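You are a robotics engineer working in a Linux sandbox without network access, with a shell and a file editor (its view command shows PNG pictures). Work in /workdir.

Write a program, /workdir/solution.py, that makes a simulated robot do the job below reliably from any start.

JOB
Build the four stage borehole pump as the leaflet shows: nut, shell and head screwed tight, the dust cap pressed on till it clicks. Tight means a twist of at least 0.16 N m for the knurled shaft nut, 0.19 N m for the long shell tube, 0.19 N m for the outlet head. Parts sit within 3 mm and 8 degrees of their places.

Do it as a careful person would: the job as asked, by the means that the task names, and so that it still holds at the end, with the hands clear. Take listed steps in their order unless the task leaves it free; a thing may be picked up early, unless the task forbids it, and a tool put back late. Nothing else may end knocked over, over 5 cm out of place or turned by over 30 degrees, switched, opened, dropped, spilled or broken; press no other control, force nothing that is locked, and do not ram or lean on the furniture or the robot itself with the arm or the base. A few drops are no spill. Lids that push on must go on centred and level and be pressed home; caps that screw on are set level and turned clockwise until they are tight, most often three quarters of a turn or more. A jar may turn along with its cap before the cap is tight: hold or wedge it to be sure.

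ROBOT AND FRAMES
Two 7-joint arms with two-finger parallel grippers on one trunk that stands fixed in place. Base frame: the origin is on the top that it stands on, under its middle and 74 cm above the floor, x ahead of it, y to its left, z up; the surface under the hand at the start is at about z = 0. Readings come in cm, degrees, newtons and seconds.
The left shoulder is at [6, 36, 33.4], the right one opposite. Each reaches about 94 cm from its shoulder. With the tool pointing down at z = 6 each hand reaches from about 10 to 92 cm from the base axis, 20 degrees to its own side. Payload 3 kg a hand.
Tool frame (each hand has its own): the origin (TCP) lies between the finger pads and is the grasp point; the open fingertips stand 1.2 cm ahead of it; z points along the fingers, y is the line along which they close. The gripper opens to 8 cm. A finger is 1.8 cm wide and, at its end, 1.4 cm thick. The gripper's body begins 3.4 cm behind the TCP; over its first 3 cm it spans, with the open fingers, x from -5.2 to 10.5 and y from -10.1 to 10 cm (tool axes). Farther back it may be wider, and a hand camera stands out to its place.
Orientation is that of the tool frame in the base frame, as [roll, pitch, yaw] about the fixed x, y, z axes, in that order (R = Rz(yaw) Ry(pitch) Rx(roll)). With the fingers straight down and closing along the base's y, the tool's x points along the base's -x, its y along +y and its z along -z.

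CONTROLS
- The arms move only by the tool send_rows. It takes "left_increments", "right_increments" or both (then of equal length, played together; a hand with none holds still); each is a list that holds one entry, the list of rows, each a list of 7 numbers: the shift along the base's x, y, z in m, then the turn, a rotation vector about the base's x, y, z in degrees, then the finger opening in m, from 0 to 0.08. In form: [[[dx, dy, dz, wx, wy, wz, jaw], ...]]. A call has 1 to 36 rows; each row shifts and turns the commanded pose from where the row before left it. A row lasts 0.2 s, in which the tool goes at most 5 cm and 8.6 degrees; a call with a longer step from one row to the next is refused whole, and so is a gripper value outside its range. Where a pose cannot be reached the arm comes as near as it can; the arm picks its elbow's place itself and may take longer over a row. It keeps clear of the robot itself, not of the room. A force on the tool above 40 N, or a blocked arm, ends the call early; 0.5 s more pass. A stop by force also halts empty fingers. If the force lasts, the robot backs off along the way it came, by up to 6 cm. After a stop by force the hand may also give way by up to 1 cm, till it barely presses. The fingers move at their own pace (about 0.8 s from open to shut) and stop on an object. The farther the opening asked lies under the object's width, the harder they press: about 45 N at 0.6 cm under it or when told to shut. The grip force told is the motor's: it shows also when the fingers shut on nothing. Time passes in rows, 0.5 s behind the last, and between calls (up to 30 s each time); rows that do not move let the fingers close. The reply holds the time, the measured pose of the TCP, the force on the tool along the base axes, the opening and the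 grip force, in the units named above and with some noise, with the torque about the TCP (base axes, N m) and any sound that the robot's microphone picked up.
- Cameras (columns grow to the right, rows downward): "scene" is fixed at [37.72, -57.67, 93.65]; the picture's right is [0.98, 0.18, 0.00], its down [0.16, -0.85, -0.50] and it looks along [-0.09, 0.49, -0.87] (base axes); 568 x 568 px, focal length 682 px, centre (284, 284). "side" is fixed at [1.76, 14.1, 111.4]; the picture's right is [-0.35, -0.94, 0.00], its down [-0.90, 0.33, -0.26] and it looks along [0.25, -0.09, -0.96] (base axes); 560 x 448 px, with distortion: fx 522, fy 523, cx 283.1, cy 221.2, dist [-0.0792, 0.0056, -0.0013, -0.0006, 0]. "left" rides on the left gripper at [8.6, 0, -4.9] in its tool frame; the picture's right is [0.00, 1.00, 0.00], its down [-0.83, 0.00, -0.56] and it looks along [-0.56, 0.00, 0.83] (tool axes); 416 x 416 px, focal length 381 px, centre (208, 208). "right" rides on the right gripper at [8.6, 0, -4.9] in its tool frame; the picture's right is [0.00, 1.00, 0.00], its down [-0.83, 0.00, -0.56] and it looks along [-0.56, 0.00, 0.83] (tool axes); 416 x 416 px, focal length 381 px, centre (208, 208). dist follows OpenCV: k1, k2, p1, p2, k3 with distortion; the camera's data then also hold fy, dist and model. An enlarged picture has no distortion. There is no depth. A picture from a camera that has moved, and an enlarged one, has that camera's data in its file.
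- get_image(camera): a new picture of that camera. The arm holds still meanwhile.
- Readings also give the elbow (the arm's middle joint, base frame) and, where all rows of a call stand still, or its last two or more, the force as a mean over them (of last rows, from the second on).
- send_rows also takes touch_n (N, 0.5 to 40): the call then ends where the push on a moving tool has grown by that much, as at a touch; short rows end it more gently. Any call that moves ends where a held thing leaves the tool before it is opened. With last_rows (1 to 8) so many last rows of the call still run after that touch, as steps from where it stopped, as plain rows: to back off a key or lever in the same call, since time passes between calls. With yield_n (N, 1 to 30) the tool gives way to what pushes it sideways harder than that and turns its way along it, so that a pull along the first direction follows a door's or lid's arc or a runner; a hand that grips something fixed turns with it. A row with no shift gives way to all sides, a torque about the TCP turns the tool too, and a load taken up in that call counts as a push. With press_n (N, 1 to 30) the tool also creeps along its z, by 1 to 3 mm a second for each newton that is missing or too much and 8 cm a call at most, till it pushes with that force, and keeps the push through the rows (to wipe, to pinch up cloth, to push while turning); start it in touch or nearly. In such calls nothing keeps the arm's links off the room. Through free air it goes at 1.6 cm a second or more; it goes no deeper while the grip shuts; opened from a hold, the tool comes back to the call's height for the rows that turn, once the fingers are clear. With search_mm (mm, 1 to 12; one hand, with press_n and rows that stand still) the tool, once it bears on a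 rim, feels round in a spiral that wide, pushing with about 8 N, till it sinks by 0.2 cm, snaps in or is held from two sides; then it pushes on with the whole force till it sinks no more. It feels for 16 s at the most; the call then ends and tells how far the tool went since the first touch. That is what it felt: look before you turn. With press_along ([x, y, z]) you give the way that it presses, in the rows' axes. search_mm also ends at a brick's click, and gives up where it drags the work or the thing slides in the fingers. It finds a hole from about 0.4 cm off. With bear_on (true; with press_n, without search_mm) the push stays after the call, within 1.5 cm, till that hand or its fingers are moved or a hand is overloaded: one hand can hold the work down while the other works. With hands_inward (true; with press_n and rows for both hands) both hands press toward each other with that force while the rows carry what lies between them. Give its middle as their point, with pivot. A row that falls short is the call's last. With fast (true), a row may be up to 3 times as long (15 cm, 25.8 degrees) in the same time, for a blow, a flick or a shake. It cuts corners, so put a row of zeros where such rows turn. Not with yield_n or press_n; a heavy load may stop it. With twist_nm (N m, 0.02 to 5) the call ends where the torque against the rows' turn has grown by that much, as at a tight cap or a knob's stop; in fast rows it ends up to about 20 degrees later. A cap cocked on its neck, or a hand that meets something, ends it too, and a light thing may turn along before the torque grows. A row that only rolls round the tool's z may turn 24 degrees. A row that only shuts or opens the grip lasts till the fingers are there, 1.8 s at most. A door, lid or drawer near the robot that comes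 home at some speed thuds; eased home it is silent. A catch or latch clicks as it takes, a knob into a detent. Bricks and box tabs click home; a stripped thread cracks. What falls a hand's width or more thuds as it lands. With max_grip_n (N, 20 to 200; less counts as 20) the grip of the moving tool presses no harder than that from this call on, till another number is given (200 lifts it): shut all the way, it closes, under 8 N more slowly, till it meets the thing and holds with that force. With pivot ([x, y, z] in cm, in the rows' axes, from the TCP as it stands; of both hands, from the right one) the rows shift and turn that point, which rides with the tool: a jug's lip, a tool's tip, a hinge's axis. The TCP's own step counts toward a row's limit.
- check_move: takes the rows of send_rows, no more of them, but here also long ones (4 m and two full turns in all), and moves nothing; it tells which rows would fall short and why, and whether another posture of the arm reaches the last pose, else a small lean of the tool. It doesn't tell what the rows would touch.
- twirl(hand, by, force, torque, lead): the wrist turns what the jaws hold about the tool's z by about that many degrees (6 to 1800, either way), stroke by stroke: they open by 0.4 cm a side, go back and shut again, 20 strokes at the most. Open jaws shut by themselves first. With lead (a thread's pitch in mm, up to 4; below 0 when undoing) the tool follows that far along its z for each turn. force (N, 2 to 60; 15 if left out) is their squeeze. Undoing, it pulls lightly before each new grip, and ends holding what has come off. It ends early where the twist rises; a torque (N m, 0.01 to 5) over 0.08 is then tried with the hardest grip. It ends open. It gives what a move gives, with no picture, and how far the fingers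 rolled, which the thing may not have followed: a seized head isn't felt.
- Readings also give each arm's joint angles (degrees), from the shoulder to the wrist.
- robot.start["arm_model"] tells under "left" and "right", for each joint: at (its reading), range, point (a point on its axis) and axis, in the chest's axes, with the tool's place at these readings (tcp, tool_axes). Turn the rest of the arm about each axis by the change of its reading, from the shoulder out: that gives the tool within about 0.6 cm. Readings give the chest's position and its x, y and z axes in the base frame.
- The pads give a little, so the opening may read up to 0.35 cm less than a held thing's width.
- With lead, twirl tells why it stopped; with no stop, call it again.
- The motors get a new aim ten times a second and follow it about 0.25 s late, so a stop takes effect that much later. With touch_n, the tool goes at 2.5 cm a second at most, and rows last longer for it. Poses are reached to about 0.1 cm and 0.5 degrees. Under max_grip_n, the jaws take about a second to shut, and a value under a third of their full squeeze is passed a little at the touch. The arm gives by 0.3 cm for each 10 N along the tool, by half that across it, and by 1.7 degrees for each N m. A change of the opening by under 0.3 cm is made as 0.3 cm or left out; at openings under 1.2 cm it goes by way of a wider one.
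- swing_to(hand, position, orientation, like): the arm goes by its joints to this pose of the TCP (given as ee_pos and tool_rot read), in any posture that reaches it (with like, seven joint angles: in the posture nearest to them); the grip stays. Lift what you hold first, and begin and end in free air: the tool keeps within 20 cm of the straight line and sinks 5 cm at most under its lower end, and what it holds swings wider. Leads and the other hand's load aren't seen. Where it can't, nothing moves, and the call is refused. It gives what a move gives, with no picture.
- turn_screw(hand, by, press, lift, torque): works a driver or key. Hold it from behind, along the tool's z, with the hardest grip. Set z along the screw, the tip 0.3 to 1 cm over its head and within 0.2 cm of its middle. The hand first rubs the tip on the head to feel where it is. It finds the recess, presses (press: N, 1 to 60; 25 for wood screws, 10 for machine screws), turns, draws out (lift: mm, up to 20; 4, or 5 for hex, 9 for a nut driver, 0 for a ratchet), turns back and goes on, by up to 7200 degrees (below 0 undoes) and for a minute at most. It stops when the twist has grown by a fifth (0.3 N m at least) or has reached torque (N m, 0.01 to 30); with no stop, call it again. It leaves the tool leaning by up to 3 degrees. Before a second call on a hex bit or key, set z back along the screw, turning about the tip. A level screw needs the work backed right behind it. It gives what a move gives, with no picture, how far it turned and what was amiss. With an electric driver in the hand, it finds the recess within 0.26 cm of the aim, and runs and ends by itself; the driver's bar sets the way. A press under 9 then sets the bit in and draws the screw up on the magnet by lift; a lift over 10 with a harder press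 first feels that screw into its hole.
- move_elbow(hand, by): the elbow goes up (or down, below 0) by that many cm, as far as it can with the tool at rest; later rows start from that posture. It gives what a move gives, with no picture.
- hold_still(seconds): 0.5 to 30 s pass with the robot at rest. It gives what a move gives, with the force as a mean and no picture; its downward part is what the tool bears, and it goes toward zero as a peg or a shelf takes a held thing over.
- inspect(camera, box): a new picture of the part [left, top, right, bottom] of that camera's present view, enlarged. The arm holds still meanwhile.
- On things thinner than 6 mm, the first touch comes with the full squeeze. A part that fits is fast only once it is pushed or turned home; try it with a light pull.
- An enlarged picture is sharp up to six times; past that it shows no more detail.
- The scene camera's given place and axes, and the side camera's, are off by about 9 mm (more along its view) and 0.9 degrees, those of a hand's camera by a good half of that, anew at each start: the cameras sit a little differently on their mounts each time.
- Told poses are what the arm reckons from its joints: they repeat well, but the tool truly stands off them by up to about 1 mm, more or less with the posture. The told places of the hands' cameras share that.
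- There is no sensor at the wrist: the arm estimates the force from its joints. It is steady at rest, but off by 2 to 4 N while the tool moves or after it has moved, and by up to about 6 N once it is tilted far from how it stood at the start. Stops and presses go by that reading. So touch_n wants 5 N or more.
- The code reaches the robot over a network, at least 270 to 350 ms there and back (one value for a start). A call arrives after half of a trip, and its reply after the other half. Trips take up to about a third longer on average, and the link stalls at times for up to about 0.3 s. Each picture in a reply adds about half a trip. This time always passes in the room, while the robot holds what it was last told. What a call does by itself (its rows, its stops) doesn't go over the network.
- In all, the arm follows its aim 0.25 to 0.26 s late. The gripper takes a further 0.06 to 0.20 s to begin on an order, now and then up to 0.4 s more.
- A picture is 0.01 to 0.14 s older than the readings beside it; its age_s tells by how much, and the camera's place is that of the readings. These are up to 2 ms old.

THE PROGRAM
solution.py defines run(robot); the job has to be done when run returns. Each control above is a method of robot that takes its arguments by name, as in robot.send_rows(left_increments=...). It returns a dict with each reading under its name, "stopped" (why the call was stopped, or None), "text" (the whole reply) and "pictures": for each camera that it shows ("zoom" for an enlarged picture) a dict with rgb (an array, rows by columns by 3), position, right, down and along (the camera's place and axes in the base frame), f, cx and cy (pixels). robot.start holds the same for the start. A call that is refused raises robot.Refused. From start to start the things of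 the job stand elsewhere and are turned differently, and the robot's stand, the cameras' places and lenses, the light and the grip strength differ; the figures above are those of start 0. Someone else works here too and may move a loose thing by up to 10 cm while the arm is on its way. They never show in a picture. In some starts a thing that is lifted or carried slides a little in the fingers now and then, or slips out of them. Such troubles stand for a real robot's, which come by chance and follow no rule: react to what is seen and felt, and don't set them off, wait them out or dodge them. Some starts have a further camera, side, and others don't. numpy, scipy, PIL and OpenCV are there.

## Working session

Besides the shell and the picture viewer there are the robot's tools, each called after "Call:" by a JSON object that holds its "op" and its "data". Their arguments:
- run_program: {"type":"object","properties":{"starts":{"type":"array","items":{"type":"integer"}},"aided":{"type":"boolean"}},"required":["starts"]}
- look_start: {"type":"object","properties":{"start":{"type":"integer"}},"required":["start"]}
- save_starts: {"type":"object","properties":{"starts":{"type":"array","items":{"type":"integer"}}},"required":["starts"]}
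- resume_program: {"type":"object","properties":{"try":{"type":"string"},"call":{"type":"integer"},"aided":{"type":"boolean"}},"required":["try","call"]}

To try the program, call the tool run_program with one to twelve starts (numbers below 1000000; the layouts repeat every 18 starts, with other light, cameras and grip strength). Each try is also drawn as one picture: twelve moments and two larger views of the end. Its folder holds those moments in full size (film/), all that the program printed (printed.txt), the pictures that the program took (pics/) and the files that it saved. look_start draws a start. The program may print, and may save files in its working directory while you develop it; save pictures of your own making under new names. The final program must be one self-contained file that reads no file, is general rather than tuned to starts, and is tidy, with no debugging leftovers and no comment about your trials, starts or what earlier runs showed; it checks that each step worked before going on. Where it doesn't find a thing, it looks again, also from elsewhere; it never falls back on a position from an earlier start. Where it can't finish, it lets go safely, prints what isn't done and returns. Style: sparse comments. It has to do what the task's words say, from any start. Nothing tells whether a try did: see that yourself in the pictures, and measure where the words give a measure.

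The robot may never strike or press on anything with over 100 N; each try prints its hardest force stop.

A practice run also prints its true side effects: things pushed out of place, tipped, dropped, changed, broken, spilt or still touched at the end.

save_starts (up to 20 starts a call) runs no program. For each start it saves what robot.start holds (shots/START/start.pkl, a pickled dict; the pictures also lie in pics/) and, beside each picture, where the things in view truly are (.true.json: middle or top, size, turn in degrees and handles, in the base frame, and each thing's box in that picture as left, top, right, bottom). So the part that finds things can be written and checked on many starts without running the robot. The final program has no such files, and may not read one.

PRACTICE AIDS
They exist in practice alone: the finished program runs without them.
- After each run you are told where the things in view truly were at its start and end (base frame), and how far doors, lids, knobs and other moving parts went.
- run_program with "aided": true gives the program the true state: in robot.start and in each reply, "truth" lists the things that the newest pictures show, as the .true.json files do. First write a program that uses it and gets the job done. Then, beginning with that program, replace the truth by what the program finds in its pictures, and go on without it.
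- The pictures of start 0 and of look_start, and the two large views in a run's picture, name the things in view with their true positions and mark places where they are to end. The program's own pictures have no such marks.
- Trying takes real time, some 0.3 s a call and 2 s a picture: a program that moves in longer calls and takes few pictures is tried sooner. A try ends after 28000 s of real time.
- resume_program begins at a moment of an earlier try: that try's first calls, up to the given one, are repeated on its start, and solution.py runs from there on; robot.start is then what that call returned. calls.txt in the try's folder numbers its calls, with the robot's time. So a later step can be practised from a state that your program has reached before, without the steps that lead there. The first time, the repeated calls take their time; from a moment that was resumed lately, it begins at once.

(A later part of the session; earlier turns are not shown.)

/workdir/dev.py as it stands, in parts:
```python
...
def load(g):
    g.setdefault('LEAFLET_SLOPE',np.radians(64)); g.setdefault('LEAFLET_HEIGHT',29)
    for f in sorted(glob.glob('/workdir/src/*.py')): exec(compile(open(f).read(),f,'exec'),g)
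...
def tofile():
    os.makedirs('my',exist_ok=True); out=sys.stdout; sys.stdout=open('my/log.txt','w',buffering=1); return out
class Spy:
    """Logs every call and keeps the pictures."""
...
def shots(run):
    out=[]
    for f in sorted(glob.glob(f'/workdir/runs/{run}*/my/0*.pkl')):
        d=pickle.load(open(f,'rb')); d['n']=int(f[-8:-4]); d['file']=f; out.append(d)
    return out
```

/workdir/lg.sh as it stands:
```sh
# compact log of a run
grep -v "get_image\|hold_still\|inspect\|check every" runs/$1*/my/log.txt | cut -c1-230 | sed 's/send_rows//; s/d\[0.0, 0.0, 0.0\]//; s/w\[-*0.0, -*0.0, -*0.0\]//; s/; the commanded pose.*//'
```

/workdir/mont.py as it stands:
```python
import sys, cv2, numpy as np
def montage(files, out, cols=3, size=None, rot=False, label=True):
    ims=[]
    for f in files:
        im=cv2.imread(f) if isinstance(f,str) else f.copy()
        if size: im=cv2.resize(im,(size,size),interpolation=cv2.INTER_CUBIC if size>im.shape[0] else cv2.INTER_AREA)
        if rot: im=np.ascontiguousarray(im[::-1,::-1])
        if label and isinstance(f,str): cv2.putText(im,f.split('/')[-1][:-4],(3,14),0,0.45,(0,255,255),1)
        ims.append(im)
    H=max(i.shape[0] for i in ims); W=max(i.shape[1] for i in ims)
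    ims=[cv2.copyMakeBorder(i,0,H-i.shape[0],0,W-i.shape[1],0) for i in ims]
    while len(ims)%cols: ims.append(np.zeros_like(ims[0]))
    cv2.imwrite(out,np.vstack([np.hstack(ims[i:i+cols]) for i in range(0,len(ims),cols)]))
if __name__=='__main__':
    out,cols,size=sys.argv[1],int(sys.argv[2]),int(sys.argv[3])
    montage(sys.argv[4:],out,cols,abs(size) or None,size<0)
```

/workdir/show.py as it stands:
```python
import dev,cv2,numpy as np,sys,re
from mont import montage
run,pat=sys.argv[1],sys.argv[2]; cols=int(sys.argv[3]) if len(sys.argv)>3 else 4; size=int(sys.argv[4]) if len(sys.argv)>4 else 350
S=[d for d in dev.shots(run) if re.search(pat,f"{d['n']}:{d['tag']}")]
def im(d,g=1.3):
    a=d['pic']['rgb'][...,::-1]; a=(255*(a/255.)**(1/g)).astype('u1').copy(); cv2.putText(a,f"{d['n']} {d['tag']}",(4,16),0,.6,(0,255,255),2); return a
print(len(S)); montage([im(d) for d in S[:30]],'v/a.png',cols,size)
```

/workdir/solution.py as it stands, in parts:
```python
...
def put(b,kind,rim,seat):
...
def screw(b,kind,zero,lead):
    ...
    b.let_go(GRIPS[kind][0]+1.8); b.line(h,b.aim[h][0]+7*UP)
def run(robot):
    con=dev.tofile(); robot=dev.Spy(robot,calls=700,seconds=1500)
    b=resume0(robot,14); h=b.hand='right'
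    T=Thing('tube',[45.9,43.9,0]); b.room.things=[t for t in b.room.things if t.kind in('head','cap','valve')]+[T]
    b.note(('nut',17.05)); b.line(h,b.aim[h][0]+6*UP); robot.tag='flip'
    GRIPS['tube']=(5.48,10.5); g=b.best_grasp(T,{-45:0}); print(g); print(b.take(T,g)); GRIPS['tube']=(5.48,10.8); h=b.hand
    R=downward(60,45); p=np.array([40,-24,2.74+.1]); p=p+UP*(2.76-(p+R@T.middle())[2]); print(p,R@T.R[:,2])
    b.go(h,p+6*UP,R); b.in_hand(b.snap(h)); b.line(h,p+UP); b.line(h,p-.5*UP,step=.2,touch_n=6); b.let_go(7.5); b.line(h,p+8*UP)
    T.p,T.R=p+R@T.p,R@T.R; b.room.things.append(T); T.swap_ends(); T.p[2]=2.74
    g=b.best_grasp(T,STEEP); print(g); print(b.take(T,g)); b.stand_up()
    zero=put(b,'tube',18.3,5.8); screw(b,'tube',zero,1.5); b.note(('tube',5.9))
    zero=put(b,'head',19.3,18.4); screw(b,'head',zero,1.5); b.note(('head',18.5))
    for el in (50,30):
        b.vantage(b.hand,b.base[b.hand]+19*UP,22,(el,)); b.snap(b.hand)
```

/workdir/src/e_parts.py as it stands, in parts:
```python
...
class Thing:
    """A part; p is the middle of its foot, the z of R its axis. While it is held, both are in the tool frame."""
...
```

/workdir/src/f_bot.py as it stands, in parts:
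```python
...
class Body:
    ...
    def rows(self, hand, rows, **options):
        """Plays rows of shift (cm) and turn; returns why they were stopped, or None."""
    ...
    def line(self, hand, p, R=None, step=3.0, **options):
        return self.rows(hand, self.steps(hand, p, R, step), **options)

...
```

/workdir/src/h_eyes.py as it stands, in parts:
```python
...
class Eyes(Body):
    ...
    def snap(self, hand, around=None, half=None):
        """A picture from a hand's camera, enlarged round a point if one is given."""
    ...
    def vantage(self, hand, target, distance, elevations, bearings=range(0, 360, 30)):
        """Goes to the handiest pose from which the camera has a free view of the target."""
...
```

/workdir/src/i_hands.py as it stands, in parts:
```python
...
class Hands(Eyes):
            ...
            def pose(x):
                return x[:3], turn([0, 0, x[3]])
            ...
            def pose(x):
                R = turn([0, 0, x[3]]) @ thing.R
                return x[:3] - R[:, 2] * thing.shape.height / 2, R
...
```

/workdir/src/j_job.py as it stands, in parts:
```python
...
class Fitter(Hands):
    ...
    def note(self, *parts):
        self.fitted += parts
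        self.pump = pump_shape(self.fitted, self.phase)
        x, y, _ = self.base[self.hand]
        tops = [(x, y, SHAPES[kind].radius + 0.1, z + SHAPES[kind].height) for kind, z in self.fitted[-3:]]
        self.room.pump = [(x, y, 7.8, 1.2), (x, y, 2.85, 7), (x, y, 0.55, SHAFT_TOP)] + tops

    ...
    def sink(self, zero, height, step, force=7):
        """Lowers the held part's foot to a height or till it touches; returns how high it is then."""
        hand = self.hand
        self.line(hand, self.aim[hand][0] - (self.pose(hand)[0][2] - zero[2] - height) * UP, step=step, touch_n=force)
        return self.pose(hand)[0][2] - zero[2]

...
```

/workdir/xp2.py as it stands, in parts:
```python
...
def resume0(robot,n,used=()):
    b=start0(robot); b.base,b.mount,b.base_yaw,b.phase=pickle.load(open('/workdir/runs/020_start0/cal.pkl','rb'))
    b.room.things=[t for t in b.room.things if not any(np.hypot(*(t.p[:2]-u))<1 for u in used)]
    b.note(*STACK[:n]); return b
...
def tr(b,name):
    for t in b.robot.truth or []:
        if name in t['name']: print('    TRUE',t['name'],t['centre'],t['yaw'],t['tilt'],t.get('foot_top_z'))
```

```bash
cd /workdir; sh lg.sh 027 | grep -v "swing_to\| n1 d" | tail -70
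```

```text
  [68] 1310.3 twirl r  {'by': 360, 'force': 20, 'torque': 0.3, 'lead': 1.5} -> [38.47, 3.99, 18.19] [-179.6, 0.2, 160.1] F[1.5, -1.1, -0.4] Tz0.19 w6.94 0.0
      >> fingers rolled: 360.0
      >> strokes: 3
z [0.05 0.01 6.23]
    TRUE long shell tube [38.5, 4.0, 12.9] -90.0 0 [6.2, 19.6]
  [71] 1341.9 twirl r  {'by': 360, 'force': 20, 'torque': 0.3, 'lead': 1.5} -> [38.51, 3.99, 18.02] [-180.0, -0.1, 160.1] F[1.3, -1.9, -1.5] Tz0.41 w6.94 0.1
      >> fingers rolled: 360.0
      >> strokes: 3
z [0.09 0.01 6.06]
    TRUE long shell tube [38.5, 4.0, 12.8] -90.0 0 [6.1, 19.5]
  [74] 1381.4 twirl r  {'by': 360, 'force': 20, 'torque': 0.3, 'lead': 1.5} -> [38.47, 3.97, 17.88] [-180.0, -0.3, -137.5] F[-0.3, -0.9, -1.2] Tz0.18 w6.91 0.0
      >> fingers rolled: 317.0
      >> strokes: 4
      >> stopped: the twist at the wrist rose to the torque asked for
z [ 0.05 -0.01  5.92]
    TRUE long shell tube [38.5, 4.0, 12.6] -87.0 0 [5.9, 19.3]
  [77] 1385.4  r n1   j0.0  -> [38.47, 3.97, 17.88] [-180.0, -0.3, -137.5] F[-0.4, -0.9, -1.1] Tz0.18 w5.41 45.2
  [78] 1386.9  r n3  w[0.0, 0.0, -3.0] j0.0  -> [38.47, 3.97, 17.88] [-180.0, -0.3, -139.8] F[-0.4, -1.3, -1.3] Tz0.56 w5.41 45.2
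  [79] 1388.2  r n1   j6.7  -> [38.47, 3.97, 17.88] [180.0, -0.3, -140.3] F[-0.5, -1.1, -1.2] Tz0.26 w6.71 0.0
    TRUE long shell tube [38.5, 4.0, 12.6] -89.0 0 [5.9, 19.3]
  [82] 1392.3  r n1   j0.0  -> [38.47, 3.97, 17.88] [180.0, -0.3, -140.3] F[-0.7, -0.9, -1.0] Tz0.24 w5.41 45.3
  [83] 1393.8  r n3  w[0.0, 0.0, -3.0] j0.0  -> [38.47, 3.97, 17.89] [180.0, -0.3, -141.9] F[0.4, -1.6, -0.2] Tz1.07 w5.4 44.5
  [84] 1395.3  r n1   j6.7  -> [38.47, 3.97, 17.89] [180.0, -0.3, -143.4] F[-0.4, -1.7, -0.9] Tz0.22 w6.7 0.0
    TRUE long shell tube [38.5, 4.0, 12.6] -90.0 0 [5.9, 19.3]
  [87] 1398.3  r n1   j7.3  -> [38.47, 3.97, 17.89] [180.0, -0.3, -143.4] F[-0.3, -1.6, -1.0] Tz0.23 w7.3 0.1
  [88] 1399.8  r n3 d[0.0, 0.0, 7.0]  j7.3  -> [38.41, 3.95, 24.86] [180.0, -0.3, -143.4] F[0.8, -0.3, -1.6] Tz0.08 w7.3 0.0
== head [26.8 -8.9  0. ] 0.48 ('right', 190, 0) [  53.   -5.   -1.  167.   -0.   19. -137.]
  [89] 1401.6  r n1   j6.3  -> [38.42, 3.96, 24.82] [180.0, -0.3, -143.4] F[0.8, -0.4, -1.3] Tz0.08 w6.3 0.2
  [91] 1408.3  r n3 d[0.0, 0.0, -8.0]  j6.3  -> [26.78, -8.91, 11.16] [179.8, -0.1, 9.9] F[1.2, -1.6, -0.3] Tz0.26 w6.3 0.0
located head [26.75 -8.94  0.02 -0.1 ] 0.71
  [95] 1414.6  r n7 d[0.03, -0.01, -6.45]  j6.3 {'touch_n': 9} -> [26.76, -8.97, 4.77] [179.9, -0.2, 9.8] F[0.5, -0.8, -0.4] Tz0.35 w6.3 0.0
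  [96] 1416.3  r n4 d[0.0, -0.0, -1.5]  j6.3 {'touch_n': 9} -> [26.82, -8.9, 3.19] [179.9, -0.2, 9.9] F[-0.4, -0.6, 0.4] Tz0.37 w6.3 0.0
  [100] 1421.6  r n1   j0.0 {'max_grip_n': 200} -> [26.83, -8.93, 3.28] [-179.8, 0.0, 10.2] F[0.1, 0.7, -0.7] Tz0.3 w4.68 45.1
  [101] 1423.0  r n3 d[0.0, 0.0, 1.5]  j0.0  -> [26.74, -8.92, 4.76] [-179.8, 0.0, 10.2] F[0.4, -0.5, -5.4] Tz0.2 w4.68 44.7
  [102] 1425.0  r n5 d[-0.03, 0.0, 6.4]  j0.0  -> [26.69, -8.99, 11.19] [-179.8, 0.0, 10.2] F[1.2, 0.1, -6.5] Tz0.16 w4.68 45.0
  [104] 1430.3  r n3 d[1.27, 6.88, -3.0]  j0.0  -> [38.36, 3.88, 25.55] [179.9, 0.0, -20.0] F[0.8, -2.4, -5.2] Tz0.33 w4.68 44.6
   loose [ 0.09 -0.03 -0.16  0.19 -2.13 -0.39] 0.58
in hand head [ 0.09 -0.03 -0.16  0.19 -2.13 -0.39] 0.58
pump [ 0.02  0.03 -0.  ] 0.65
  [111] 1439.3  r n10 d[0.0, 0.0, -1.94]  j0.0 {'touch_n': 6} -> [38.46, 4.0, 22.27] [179.7, -1.7, -20.4] F[1.1, -0.1, -3.1] Tz0.33 w4.68 44.9
      >> stopped in row 5 (right hand): the force on the tool changed by as much as was asked
reached 19.218184968785692
    TRUE outlet head [38.5, 4.0, 21.1] 10.0 0 [19.0, 23.2]
  [114] 1462.5 twirl r  {'by': 360, 'force': 20, 'torque': 0.3, 'lead': 1.5} -> [38.47, 4.0, 22.23] [-179.1, 2.1, 159.5] F[0.4, -1.0, -1.4] Tz0.09 w7.1 0.1
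      >> fingers rolled: 360.0
      >> strokes: 3
z [ 0.1  -0.01 19.18]
    TRUE outlet head [38.5, 4.0, 20.9] 9.0 0 [18.8, 23.0]
  [117] 1497.2 twirl r  {'by': 360, 'force': 20, 'torque': 0.3, 'lead': 1.5} -> [38.47, 4.04, 22.1] [-179.2, 2.0, 159.0] F[0.1, -0.9, -1.1] Tz0.25 w7.1 0.0
      >> fingers rolled: 360.0
      >> strokes: 3
z [ 0.1   0.03 19.05]
    TRUE outlet head [38.5, 4.0, 20.8] 8.0 0 [18.7, 22.9]
  [120] 1539.9 twirl r  {'by': 360, 'force': 20, 'torque': 0.3, 'lead': 1.5} -> [38.45, 3.96, 21.89] [-179.1, 0.0, -137.7] F[0.4, -2.0, -1.3] Tz0.31 w7.1 0.0
      >> fingers rolled: 315.0
      >> strokes: 4
      >> stopped: the twist at the wrist rose to the torque asked for
z [ 0.08 -0.05 18.84]
    TRUE outlet head [38.5, 4.0, 20.6] 13.0 0 [18.5, 22.7]
  [123] 1543.9  r n1   j0.0  -> [38.46, 3.95, 21.89] [-179.1, 0.0, -137.7] F[0.5, -2.1, -1.3] Tz0.31 w4.69 45.2
  [124] 1545.4  r n3  w[0.0, 0.0, -3.0] j0.0  -> [38.46, 3.95, 21.89] [-179.2, -0.1, -139.9] F[0.6, -1.7, -0.7] Tz0.79 w4.69 44.9
  [125] 1546.7  r n1   j5.7  -> [38.46, 3.95, 21.89] [-179.1, 0.1, -140.9] F[0.3, -0.9, -0.7] Tz0.42 w5.69 0.0
    TRUE outlet head [38.5, 4.0, 20.6] 11.0 0 [18.5, 22.7]
  [128] 1550.5  r n1   j0.0  -> [38.46, 3.95, 21.89] [-179.1, 0.1, -140.9] F[0.1, -1.0, -0.5] Tz0.41 w4.69 44.8
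  [129] 1552.0  r n3  w[0.0, 0.0, -3.0] j0.0  -> [38.44, 3.94, 21.88] [-179.4, 0.2, -142.4] F[1.0, -1.2, -0.3] Tz1.21 w4.69 45.6
  [130] 1553.3  r n1   j5.7  -> [38.44, 3.95, 21.88] [-179.0, -0.1, -143.9] F[0.3, -1.7, 0.5] Tz0.28 w5.69 0.2
    TRUE outlet head [38.5, 4.0, 20.6] 11.0 0 [18.5, 22.7]
  [133] 1556.5  r n1   j6.3  -> [38.44, 3.95, 21.88] [-179.0, 0.0, -143.9] F[0.4, -1.7, 0.5] Tz0.28 w6.29 0.0
  [134] 1558.0  r n3 d[0.0, 0.0, 7.0]  j6.3  -> [38.45, 3.96, 28.93] [-179.0, 0.2, -143.8] F[2.0, -0.5, -1.0] Tz0.15 w6.29 0.1
  [138] 1565.1  r n3 d[-2.04, -3.54, -2.52] w[17.3, -10.0, -0.0] j6.3  -> [33.82, -4.04, 29.32] [-179.8, 26.1, -120.0] F[2.5, -1.3, -0.1] Tz0.28 w6.29 0.2
```

```bash
cd /workdir; cp solution.py keep/flip_probe.py; python3 - <<'E'
s=open('solution.py').read()
s=s[:s.index('def run')]+'''def run(robot):
    con=dev.tofile(); robot=dev.Spy(robot,calls=700,seconds=1500)
    b=resume0(robot,14); h=b.hand='right'
    T=Thing('tube',[45.9,43.9,0]); b.room.things=[t for t in b.room.things if t.kind in('head','cap','valve')]+[T]
    b.note(('nut',17.05)); b.line(h,b.aim[h][0]+6*UP)
    zero=put(b,'tube',18.3,5.8); screw(b,'tube',zero,1.5); b.note(('tube',5.9))
    zero=put(b,'head',19.3,18.4); h=b.hand
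    if b.pose(h)[0][2]-zero[2]<18.8:
        b.line(h,zero+19.6*UP); b.snap(h); tr(b,'head')
        for z in (19.3,19.1,19.0,18.9,18.8):
            b.line(h,zero+z*UP,step=.05); b.rows(h,[[0,0,0,0,0,-7]]*6); b.rows(h,[[0,0,0,0,0,7]]*3); b.snap(h); tr(b,'head')
        b.sink(zero,18,.05,6); b.snap(h); tr(b,'head')
'''
open('solution.py','w').write(s)
E
```

```text
(no output)
```

Call:
{"op": "resume_program", "data": {"try": "022_start0", "call": 542, "aided": true}}

```text
start 0: the program ran to its end; ended at 1397 s after 100 calls; force stops 0; side effects: bp head is still touched; picture: runs/028_start0/film.png
truly, at the start (base frame, cm): strainer sleeve middle [25.7, 20.9, 1.4], turned -80.0 degrees; stage bowl middle [11.4, -8.1, 0.8], turned 74.0 degrees; stage impeller middle [47.3, -5.7, 0.9], turned 15.0 degrees; diffuser plate middle [19.4, 36.0, 0.5], turned 58.0 degrees; stage bowl middle [27.6, 3.3, 0.8], turned -58.0 degrees; stage impeller middle [37.9, -36.4, 0.9], turned -25.0 degrees; diffuser plate middle [36.2, 25.2, 0.5], turned 114.0 degrees; stage bowl middle [35.1, 14.2, 0.8], turned 64.0 degrees; stage impeller middle [27.2, -25.3, 0.9], turned 167.0 degrees; diffuser plate middle [3.7, -21.6, 0.5], turned -147.0 degrees; stage bowl middle [11.3, 6.8, 0.8], turned -146.0 degrees; stage impeller middle [35.0, -4.5, 0.9], turned -165.0 degrees; diffuser plate middle [41.3, -17.5, 0.5], turned -23.0 degrees; top bearing middle [14.0, 19.0, 0.7], turned 58.0 degrees; check valve middle [32.7, -17.5, 2.1], turned -96.0 degrees; knurled shaft nut middle [40.8, -8.4, 0.6], turned -108.0 degrees
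truly, at the end (base frame, cm): strainer sleeve middle [38.5, 4.0, 4.4], turned -68.0 degrees; stage bowl middle [38.5, 4.0, 9.8], turned 132.0 degrees; stage bowl middle [38.5, 4.0, 7.6], turned 24.0 degrees; top bearing middle [38.5, 4.0, 16.2], turned 118.0 degrees; check valve middle [32.7, -17.5, 2.1], turned -96.0 degrees; knurled shaft nut middle [38.5, 4.0, 17.7], turned -113.0 degrees; long shell tube middle [38.5, 4.0, 12.6], turned -49.0 degrees; outlet head middle [38.4, 4.1, 21.3], turned -24.0 degrees; dust cap middle [45.8, 14.8, 1.1], turned 10.0 degrees; leaflet middle [63.4, 4.0, 13.3], turned -90.0 degrees
```

```bash
cd /workdir; sh lg.sh 028 | grep -v "swing_to\| n1 d" | tail -60
```

```text
      >> fingers rolled: 360.0
      >> strokes: 4
z [-0.03 -0.01  6.12]
    TRUE long shell tube [38.5, 4.0, 12.8] -47.0 180 [6.1, 19.5]
  [30] 1294.3 twirl l  {'by': 360, 'force': 20, 'torque': 0.3, 'lead': 1.5} -> [38.53, 3.96, 17.84] [-179.8, 1.2, 100.8] F[-0.4, 1.5, 0.3] Tz-0.05 w6.84 0.0
      >> fingers rolled: 332.0
      >> strokes: 5
      >> stopped: the twist at the wrist rose to the torque asked for
z [ 0.01 -0.04  6.03]
    TRUE long shell tube [38.5, 4.0, 12.6] -46.0 180 [5.9, 19.3]
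  [33] 1298.5  l n1   j0.0  -> [38.53, 3.96, 17.84] [-179.8, 1.2, 100.8] F[-0.5, 1.3, 0.5] Tz-0.13 w5.34 45.5
  [34] 1300.0  l n3  w[0.0, 0.0, -3.0] j0.0  -> [38.53, 3.96, 17.84] [-179.8, 1.1, 98.5] F[-1.2, 3.2, -0.8] Tz0.13 w5.34 45.5
  [35] 1301.4  l n1   j6.7  -> [38.53, 3.96, 17.84] [-179.8, 1.1, 97.9] F[-0.8, 3.4, -0.8] Tz-0.2 w6.64 0.1
    TRUE long shell tube [38.5, 4.0, 12.6] -48.0 180 [5.9, 19.3]
  [38] 1305.2  l n1   j0.0  -> [38.53, 3.96, 17.84] [-179.8, 1.1, 98.0] F[-0.8, 3.3, -0.7] Tz-0.21 w5.33 44.7
  [39] 1306.8  l n3  w[0.0, 0.0, -3.0] j0.0  -> [38.53, 3.96, 17.84] [-179.8, 1.1, 97.4] F[-2.8, -0.6, -1.3] Tz1.15 w5.33 44.8
  [40] 1308.1  l n1   j6.7  -> [38.53, 3.96, 17.84] [-179.8, 1.1, 94.9] F[-1.6, -0.7, -0.9] Tz-0.23 w6.62 0.1
  [43] 1311.4  l n1   j7.3  -> [38.53, 3.96, 17.83] [-179.8, 1.1, 94.9] F[-1.4, -0.6, -0.9] Tz-0.21 w7.22 0.1
  [44] 1312.9  l n3 d[0.0, 0.0, 7.0]  j7.3  -> [38.42, 3.98, 24.88] [-179.8, 1.2, 94.9] F[-2.2, -0.9, -1.3] Tz-0.07 w7.22 0.1
== head [26.8 -8.9  0. ] 0.54 ('left', 280, 0) [ 82.  15. -16. 138.   9.  28. -21.]
  [45] 1314.7  l n1   j6.3  -> [38.45, 3.97, 24.84] [-179.8, 1.1, 94.9] F[-1.9, -0.6, -1.5] Tz-0.05 w6.34 0.1
  [47] 1319.5  l n3 d[0.0, -0.0, -8.0]  j6.3  -> [26.81, -8.89, 11.1] [-179.9, 0.0, 100.2] F[-1.0, 0.8, -0.4] Tz0.2 w6.34 0.0
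located head [26.85 -8.92  0.04 -2.22] 0.55
  [51] 1325.5  l n7 d[0.02, 0.01, -6.53]  j6.3 {'touch_n': 9} -> [26.84, -8.9, 4.72] [-180.0, 0.1, 100.2] F[-0.5, 1.5, 0.4] Tz0.22 w6.34 0.0
  [52] 1327.3  l n4 d[-0.0, 0.0, -1.5]  j6.3 {'touch_n': 9} -> [26.76, -8.88, 3.18] [-180.0, 0.1, 100.2] F[0.3, 0.4, -0.7] Tz0.3 w6.34 0.1
  [56] 1332.6  l n1   j0.0 {'max_grip_n': 200} -> [26.83, -8.85, 3.14] [180.0, -0.2, 99.9] F[-2.7, 0.3, -0.3] Tz0.01 w4.2 45.3
  [57] 1334.1  l n3 d[0.0, 0.0, 1.5]  j0.0  -> [26.85, -8.91, 4.63] [180.0, -0.3, 99.9] F[-0.5, 1.0, -5.5] Tz-0.14 w4.2 45.3
  [58] 1336.2  l n5 d[-0.03, -0.02, 6.53]  j0.0  -> [26.78, -8.87, 11.2] [180.0, -0.3, 99.9] F[-0.3, 1.6, -6.3] Tz-0.27 w4.2 44.9
  [60] 1340.5  l n3 d[0.0, -0.0, -8.0]  j0.0  -> [38.47, 3.96, 25.46] [179.9, -0.2, 140.2] F[-1.0, 0.4, -3.8] Tz0.08 w4.2 44.2
   loose [-0.05 -0.02 -0.19  0.05 -0.43 -0.34] 0.63
in hand head [-0.15 -0.03 -0.04 -0.06  1.29 -0.03] 0.57
pump [-0. -0.  0.] 0.62
  [67] 1350.0  l n10 d[0.0, 0.0, -1.85]  j0.0 {'touch_n': 6} -> [38.38, 4.08, 21.72] [-179.8, 1.5, 140.3] F[1.8, 0.7, -5.4] Tz0.1 w4.2 45.3
      >> stopped in row 8 (left hand): the force on the tool changed by as much as was asked
reached 18.60471915932163
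    TRUE outlet head [38.4, 4.0, 20.7] 81.0 2 [18.5, 22.9]
    TRUE outlet head [38.3, 4.2, 21.7] 81.0 2 [19.5, 24.0]
  [73] 1357.3  l n7 d[0.0, 0.0, -0.3]  j0.0  -> [38.25, 4.22, 22.48] [-179.7, 1.5, 140.3] F[-2.6, 2.1, -4.8] Tz-0.22 w4.2 45.1
  [74] 1359.3  l n6  w[0.0, 0.0, -42.0] j0.0  -> [38.3, 4.17, 22.48] [-179.7, 1.4, 98.4] F[-1.0, 2.0, -5.3] Tz0.03 w4.2 44.7
  [75] 1360.8  l n3  w[0.0, 0.0, 21.0] j0.0  -> [38.28, 4.18, 22.49] [-179.7, 1.4, 118.8] F[-1.3, 0.1, -4.7] Tz0.29 w4.2 44.7
    TRUE outlet head [38.3, 4.1, 21.4] 60.0 2 [19.2, 23.6]
  [78] 1364.5  l n4 d[0.0, 0.0, -0.2]  j0.0  -> [38.3, 4.16, 22.34] [-179.7, 1.4, 119.3] F[-0.3, 1.0, -4.6] Tz0.33 w4.2 45.7
  [79] 1366.6  l n6  w[0.0, 0.0, -42.0] j0.0  -> [38.35, 4.14, 22.33] [-179.8, 1.4, 77.1] F[-1.6, -0.3, -2.8] Tz-0.04 w4.2 44.5
  [80] 1368.2  l n3  w[0.0, 0.0, 21.0] j0.0  -> [38.32, 4.16, 22.34] [-179.9, 1.3, 98.4] F[-0.4, 1.6, -5.6] Tz-0.03 w4.2 44.6
    TRUE outlet head [38.3, 4.1, 21.3] 39.0 1 [19.1, 23.5]
  [83] 1371.8  l n3 d[0.0, 0.0, -0.1]  j0.0  -> [38.35, 4.13, 22.31] [-179.9, 1.3, 98.3] F[0.6, 0.1, -2.8] Tz-0.01 w4.2 44.8
  [84] 1373.9  l n6  w[0.0, 0.0, -42.0] j0.0  -> [38.34, 4.08, 22.32] [180.0, 1.7, 56.2] F[0.3, -2.6, -1.0] Tz0.11 w4.2 45.0
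  [85] 1375.4  l n3  w[0.0, 0.0, 21.0] j0.0  -> [38.39, 4.2, 22.34] [179.9, 1.5, 77.0] F[2.7, -1.0, -0.4] Tz-0.35 w4.2 44.9
    TRUE outlet head [38.4, 4.1, 21.3] 18.0 2 [19.1, 23.5]
  [88] 1378.6  l n2 d[0.0, 0.0, -0.1]  j0.0  -> [38.39, 4.16, 22.32] [-180.0, 1.5, 77.0] F[1.2, -0.9, 0.7] Tz-0.34 w4.2 44.9
  [89] 1380.7  l n6  w[0.0, 0.0, -42.0] j0.0  -> [38.4, 4.09, 22.29] [180.0, 1.3, 35.4] F[3.6, -1.2, 1.0] Tz0.04 w4.2 45.1
  [90] 1382.4  l n3  w[0.0, 0.0, 21.0] j0.0  -> [38.44, 4.13, 22.27] [180.0, 1.5, 56.0] F[4.9, -0.3, -0.5] Tz-0.07 w4.2 45.2
    TRUE outlet head [38.4, 4.1, 21.3] -3.0 2 [19.1, 23.5]
  [93] 1386.1  l n3 d[0.0, 0.0, -0.1]  j0.0  -> [38.43, 4.12, 22.27] [180.0, 1.5, 56.1] F[4.4, -1.0, -0.4] Tz-0.06 w4.2 45.0
  [94] 1388.2  l n6  w[0.0, 0.0, -42.0] j0.0  -> [38.41, 4.04, 22.31] [180.0, 1.4, 14.4] F[3.9, -4.7, 1.7] Tz0.19 w4.2 44.5
  [95] 1389.7  l n3  w[0.0, 0.0, 21.0] j0.0  -> [38.44, 4.13, 22.27] [179.9, 1.1, 35.1] F[3.1, -0.7, 1.0] Tz-0.07 w4.2 44.9
    TRUE outlet head [38.4, 4.1, 21.2] -24.0 1 [19.1, 23.4]
  [98] 1394.4  l n24 d[0.0, 0.0, -1.15]  j0.0 {'touch_n': 6} -> [38.44, 4.12, 22.26] [179.8, 1.2, 35.2] F[2.6, -1.0, -4.9] Tz0.06 w4.2 45.2
      >> stopped in row 9 (left hand): the force on the tool changed by as much as was asked
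    TRUE outlet head [38.4, 4.1, 21.3] -24.0 1 [19.1, 23.5]
```

```bash
cd /workdir; ls shots/0 shots/0/pics; python3 - <<'E'
import sys; sys.path.insert(0,'.')
import dev,glob,pickle,json
for s in range(18):
    for f in sorted(glob.glob(f'shots/{s}/**/*.true.json',recursive=True)):
        J=json.load(open(f)); J=J if isinstance(J,list) else J.get('things',J)
        for t in J:
            if isinstance(t,dict) and 'tube' in t['name']: print(s,f.split('/')[-1],t)
for r in ('007','009','019','020','021','022','027'):
    seen=set()
    for d in dev.shots(r):
        for t in d['truth'] or []:
            if 'tube' in t['name'] and str(t) not in seen and t['centre'][2]<3: seen.add(str(t)); print(r,d['n'],t)
E
```

```text
shots/0:
pics
start.pkl

shots/0/pics:
000_left.json
000_left.png
000_left.true.json
000_right.json
000_right.png
000_right.true.json
000_scene.json
000_scene.png
000_scene.true.json
000_side.json
000_side.png
000_side.true.json
022 5 {'name': 'long shell tube', 'centre': [34.2, 36.4, 2.7], 'size': [5.4, 5.4, 13.4], 'yaw': -160.0, 'tilt': 90, 'foot_top_z': [0.0, 5.4]}
027 27 {'name': 'long shell tube', 'centre': [37.3, -28.4, 2.7], 'size': [5.4, 5.4, 13.4], 'yaw': -30.0, 'tilt': 90, 'foot_top_z': [-1.0, 6.4]}
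```

```bash
cd /workdir; python3 show.py 027 "." 7 260
```

```text
22
```

View /workdir/v/a.png

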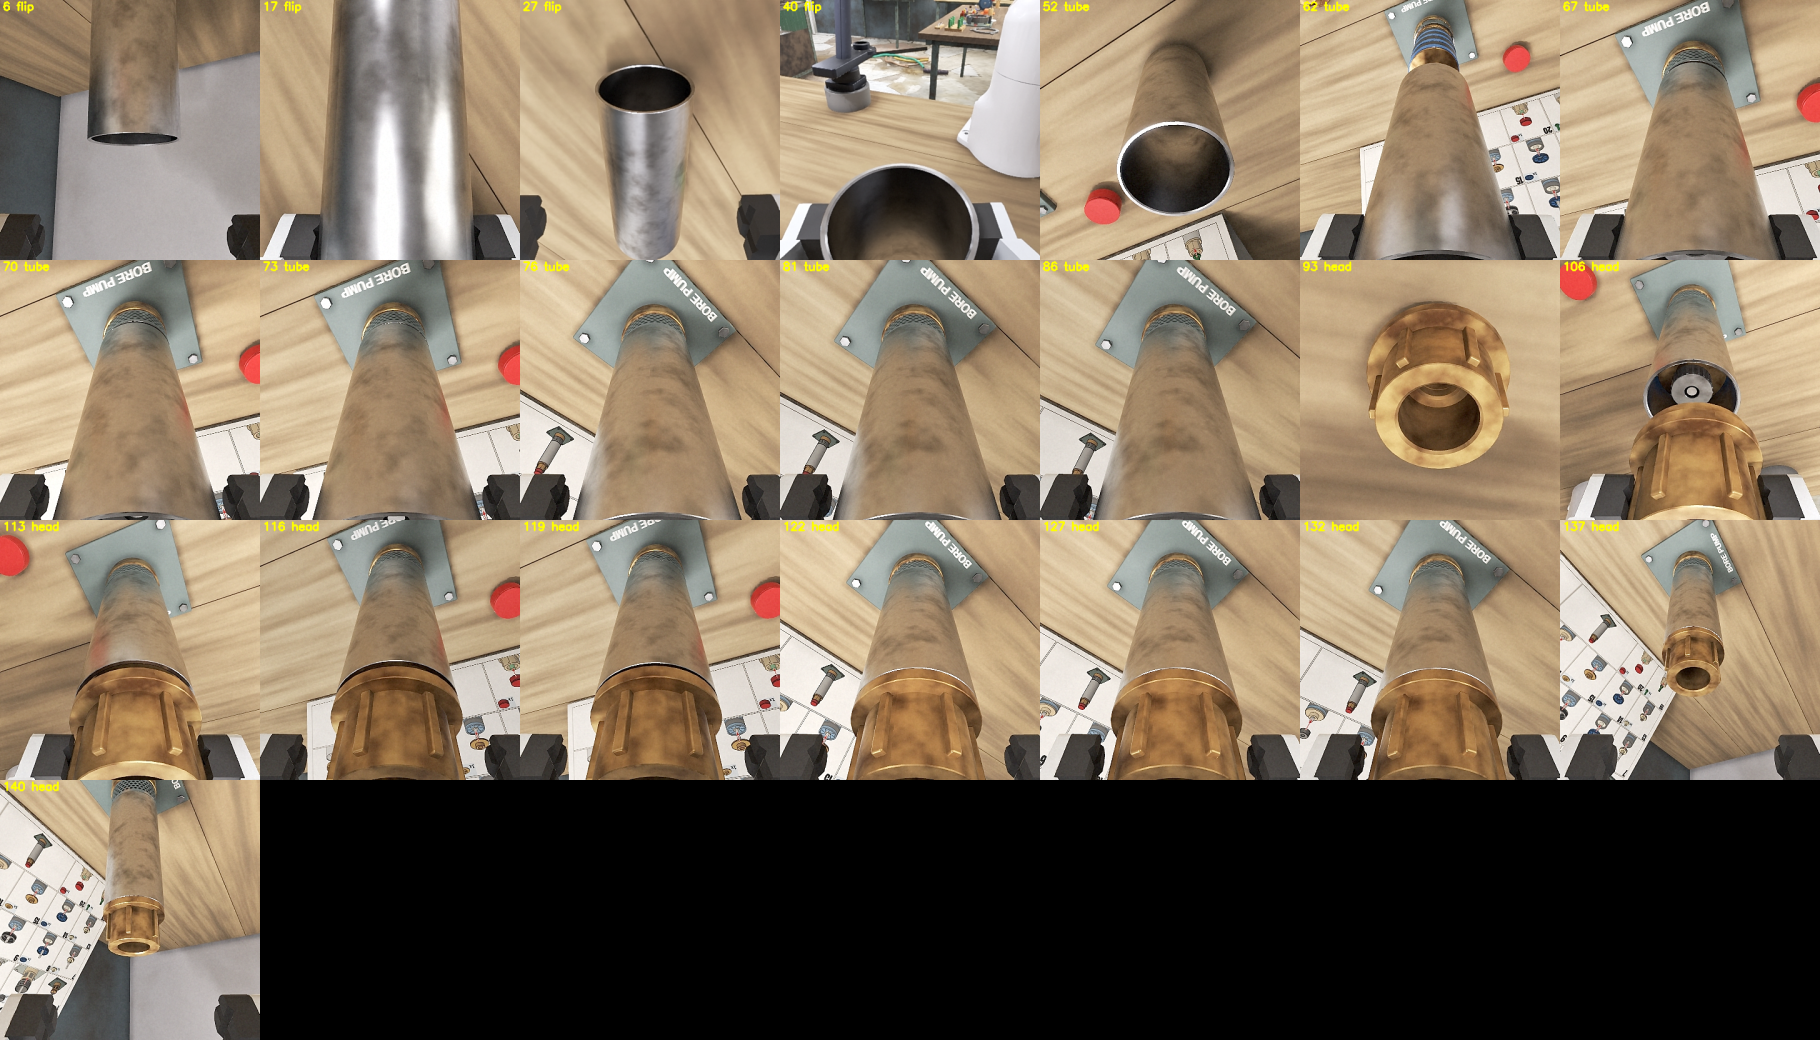

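```bash
cd /workdir; cat > solution.py <<'E'
import sys; sys.path.insert(0,'/workdir')
import dev; dev.load(globals()); exec(open('/workdir/xp2.py').read())
def run(robot):
    con=dev.tofile(); robot=dev.Spy(robot,calls=100,seconds=400); b=Fitter(robot)
    for h,x,y in SURVEY:
        robot.tag=f'survey_{x}_{y}'
        b.vantage(h,np.array([x,y,0.]),46,(85,72,60,50)); b.snap(h)
E
```

```text
(no output)
```

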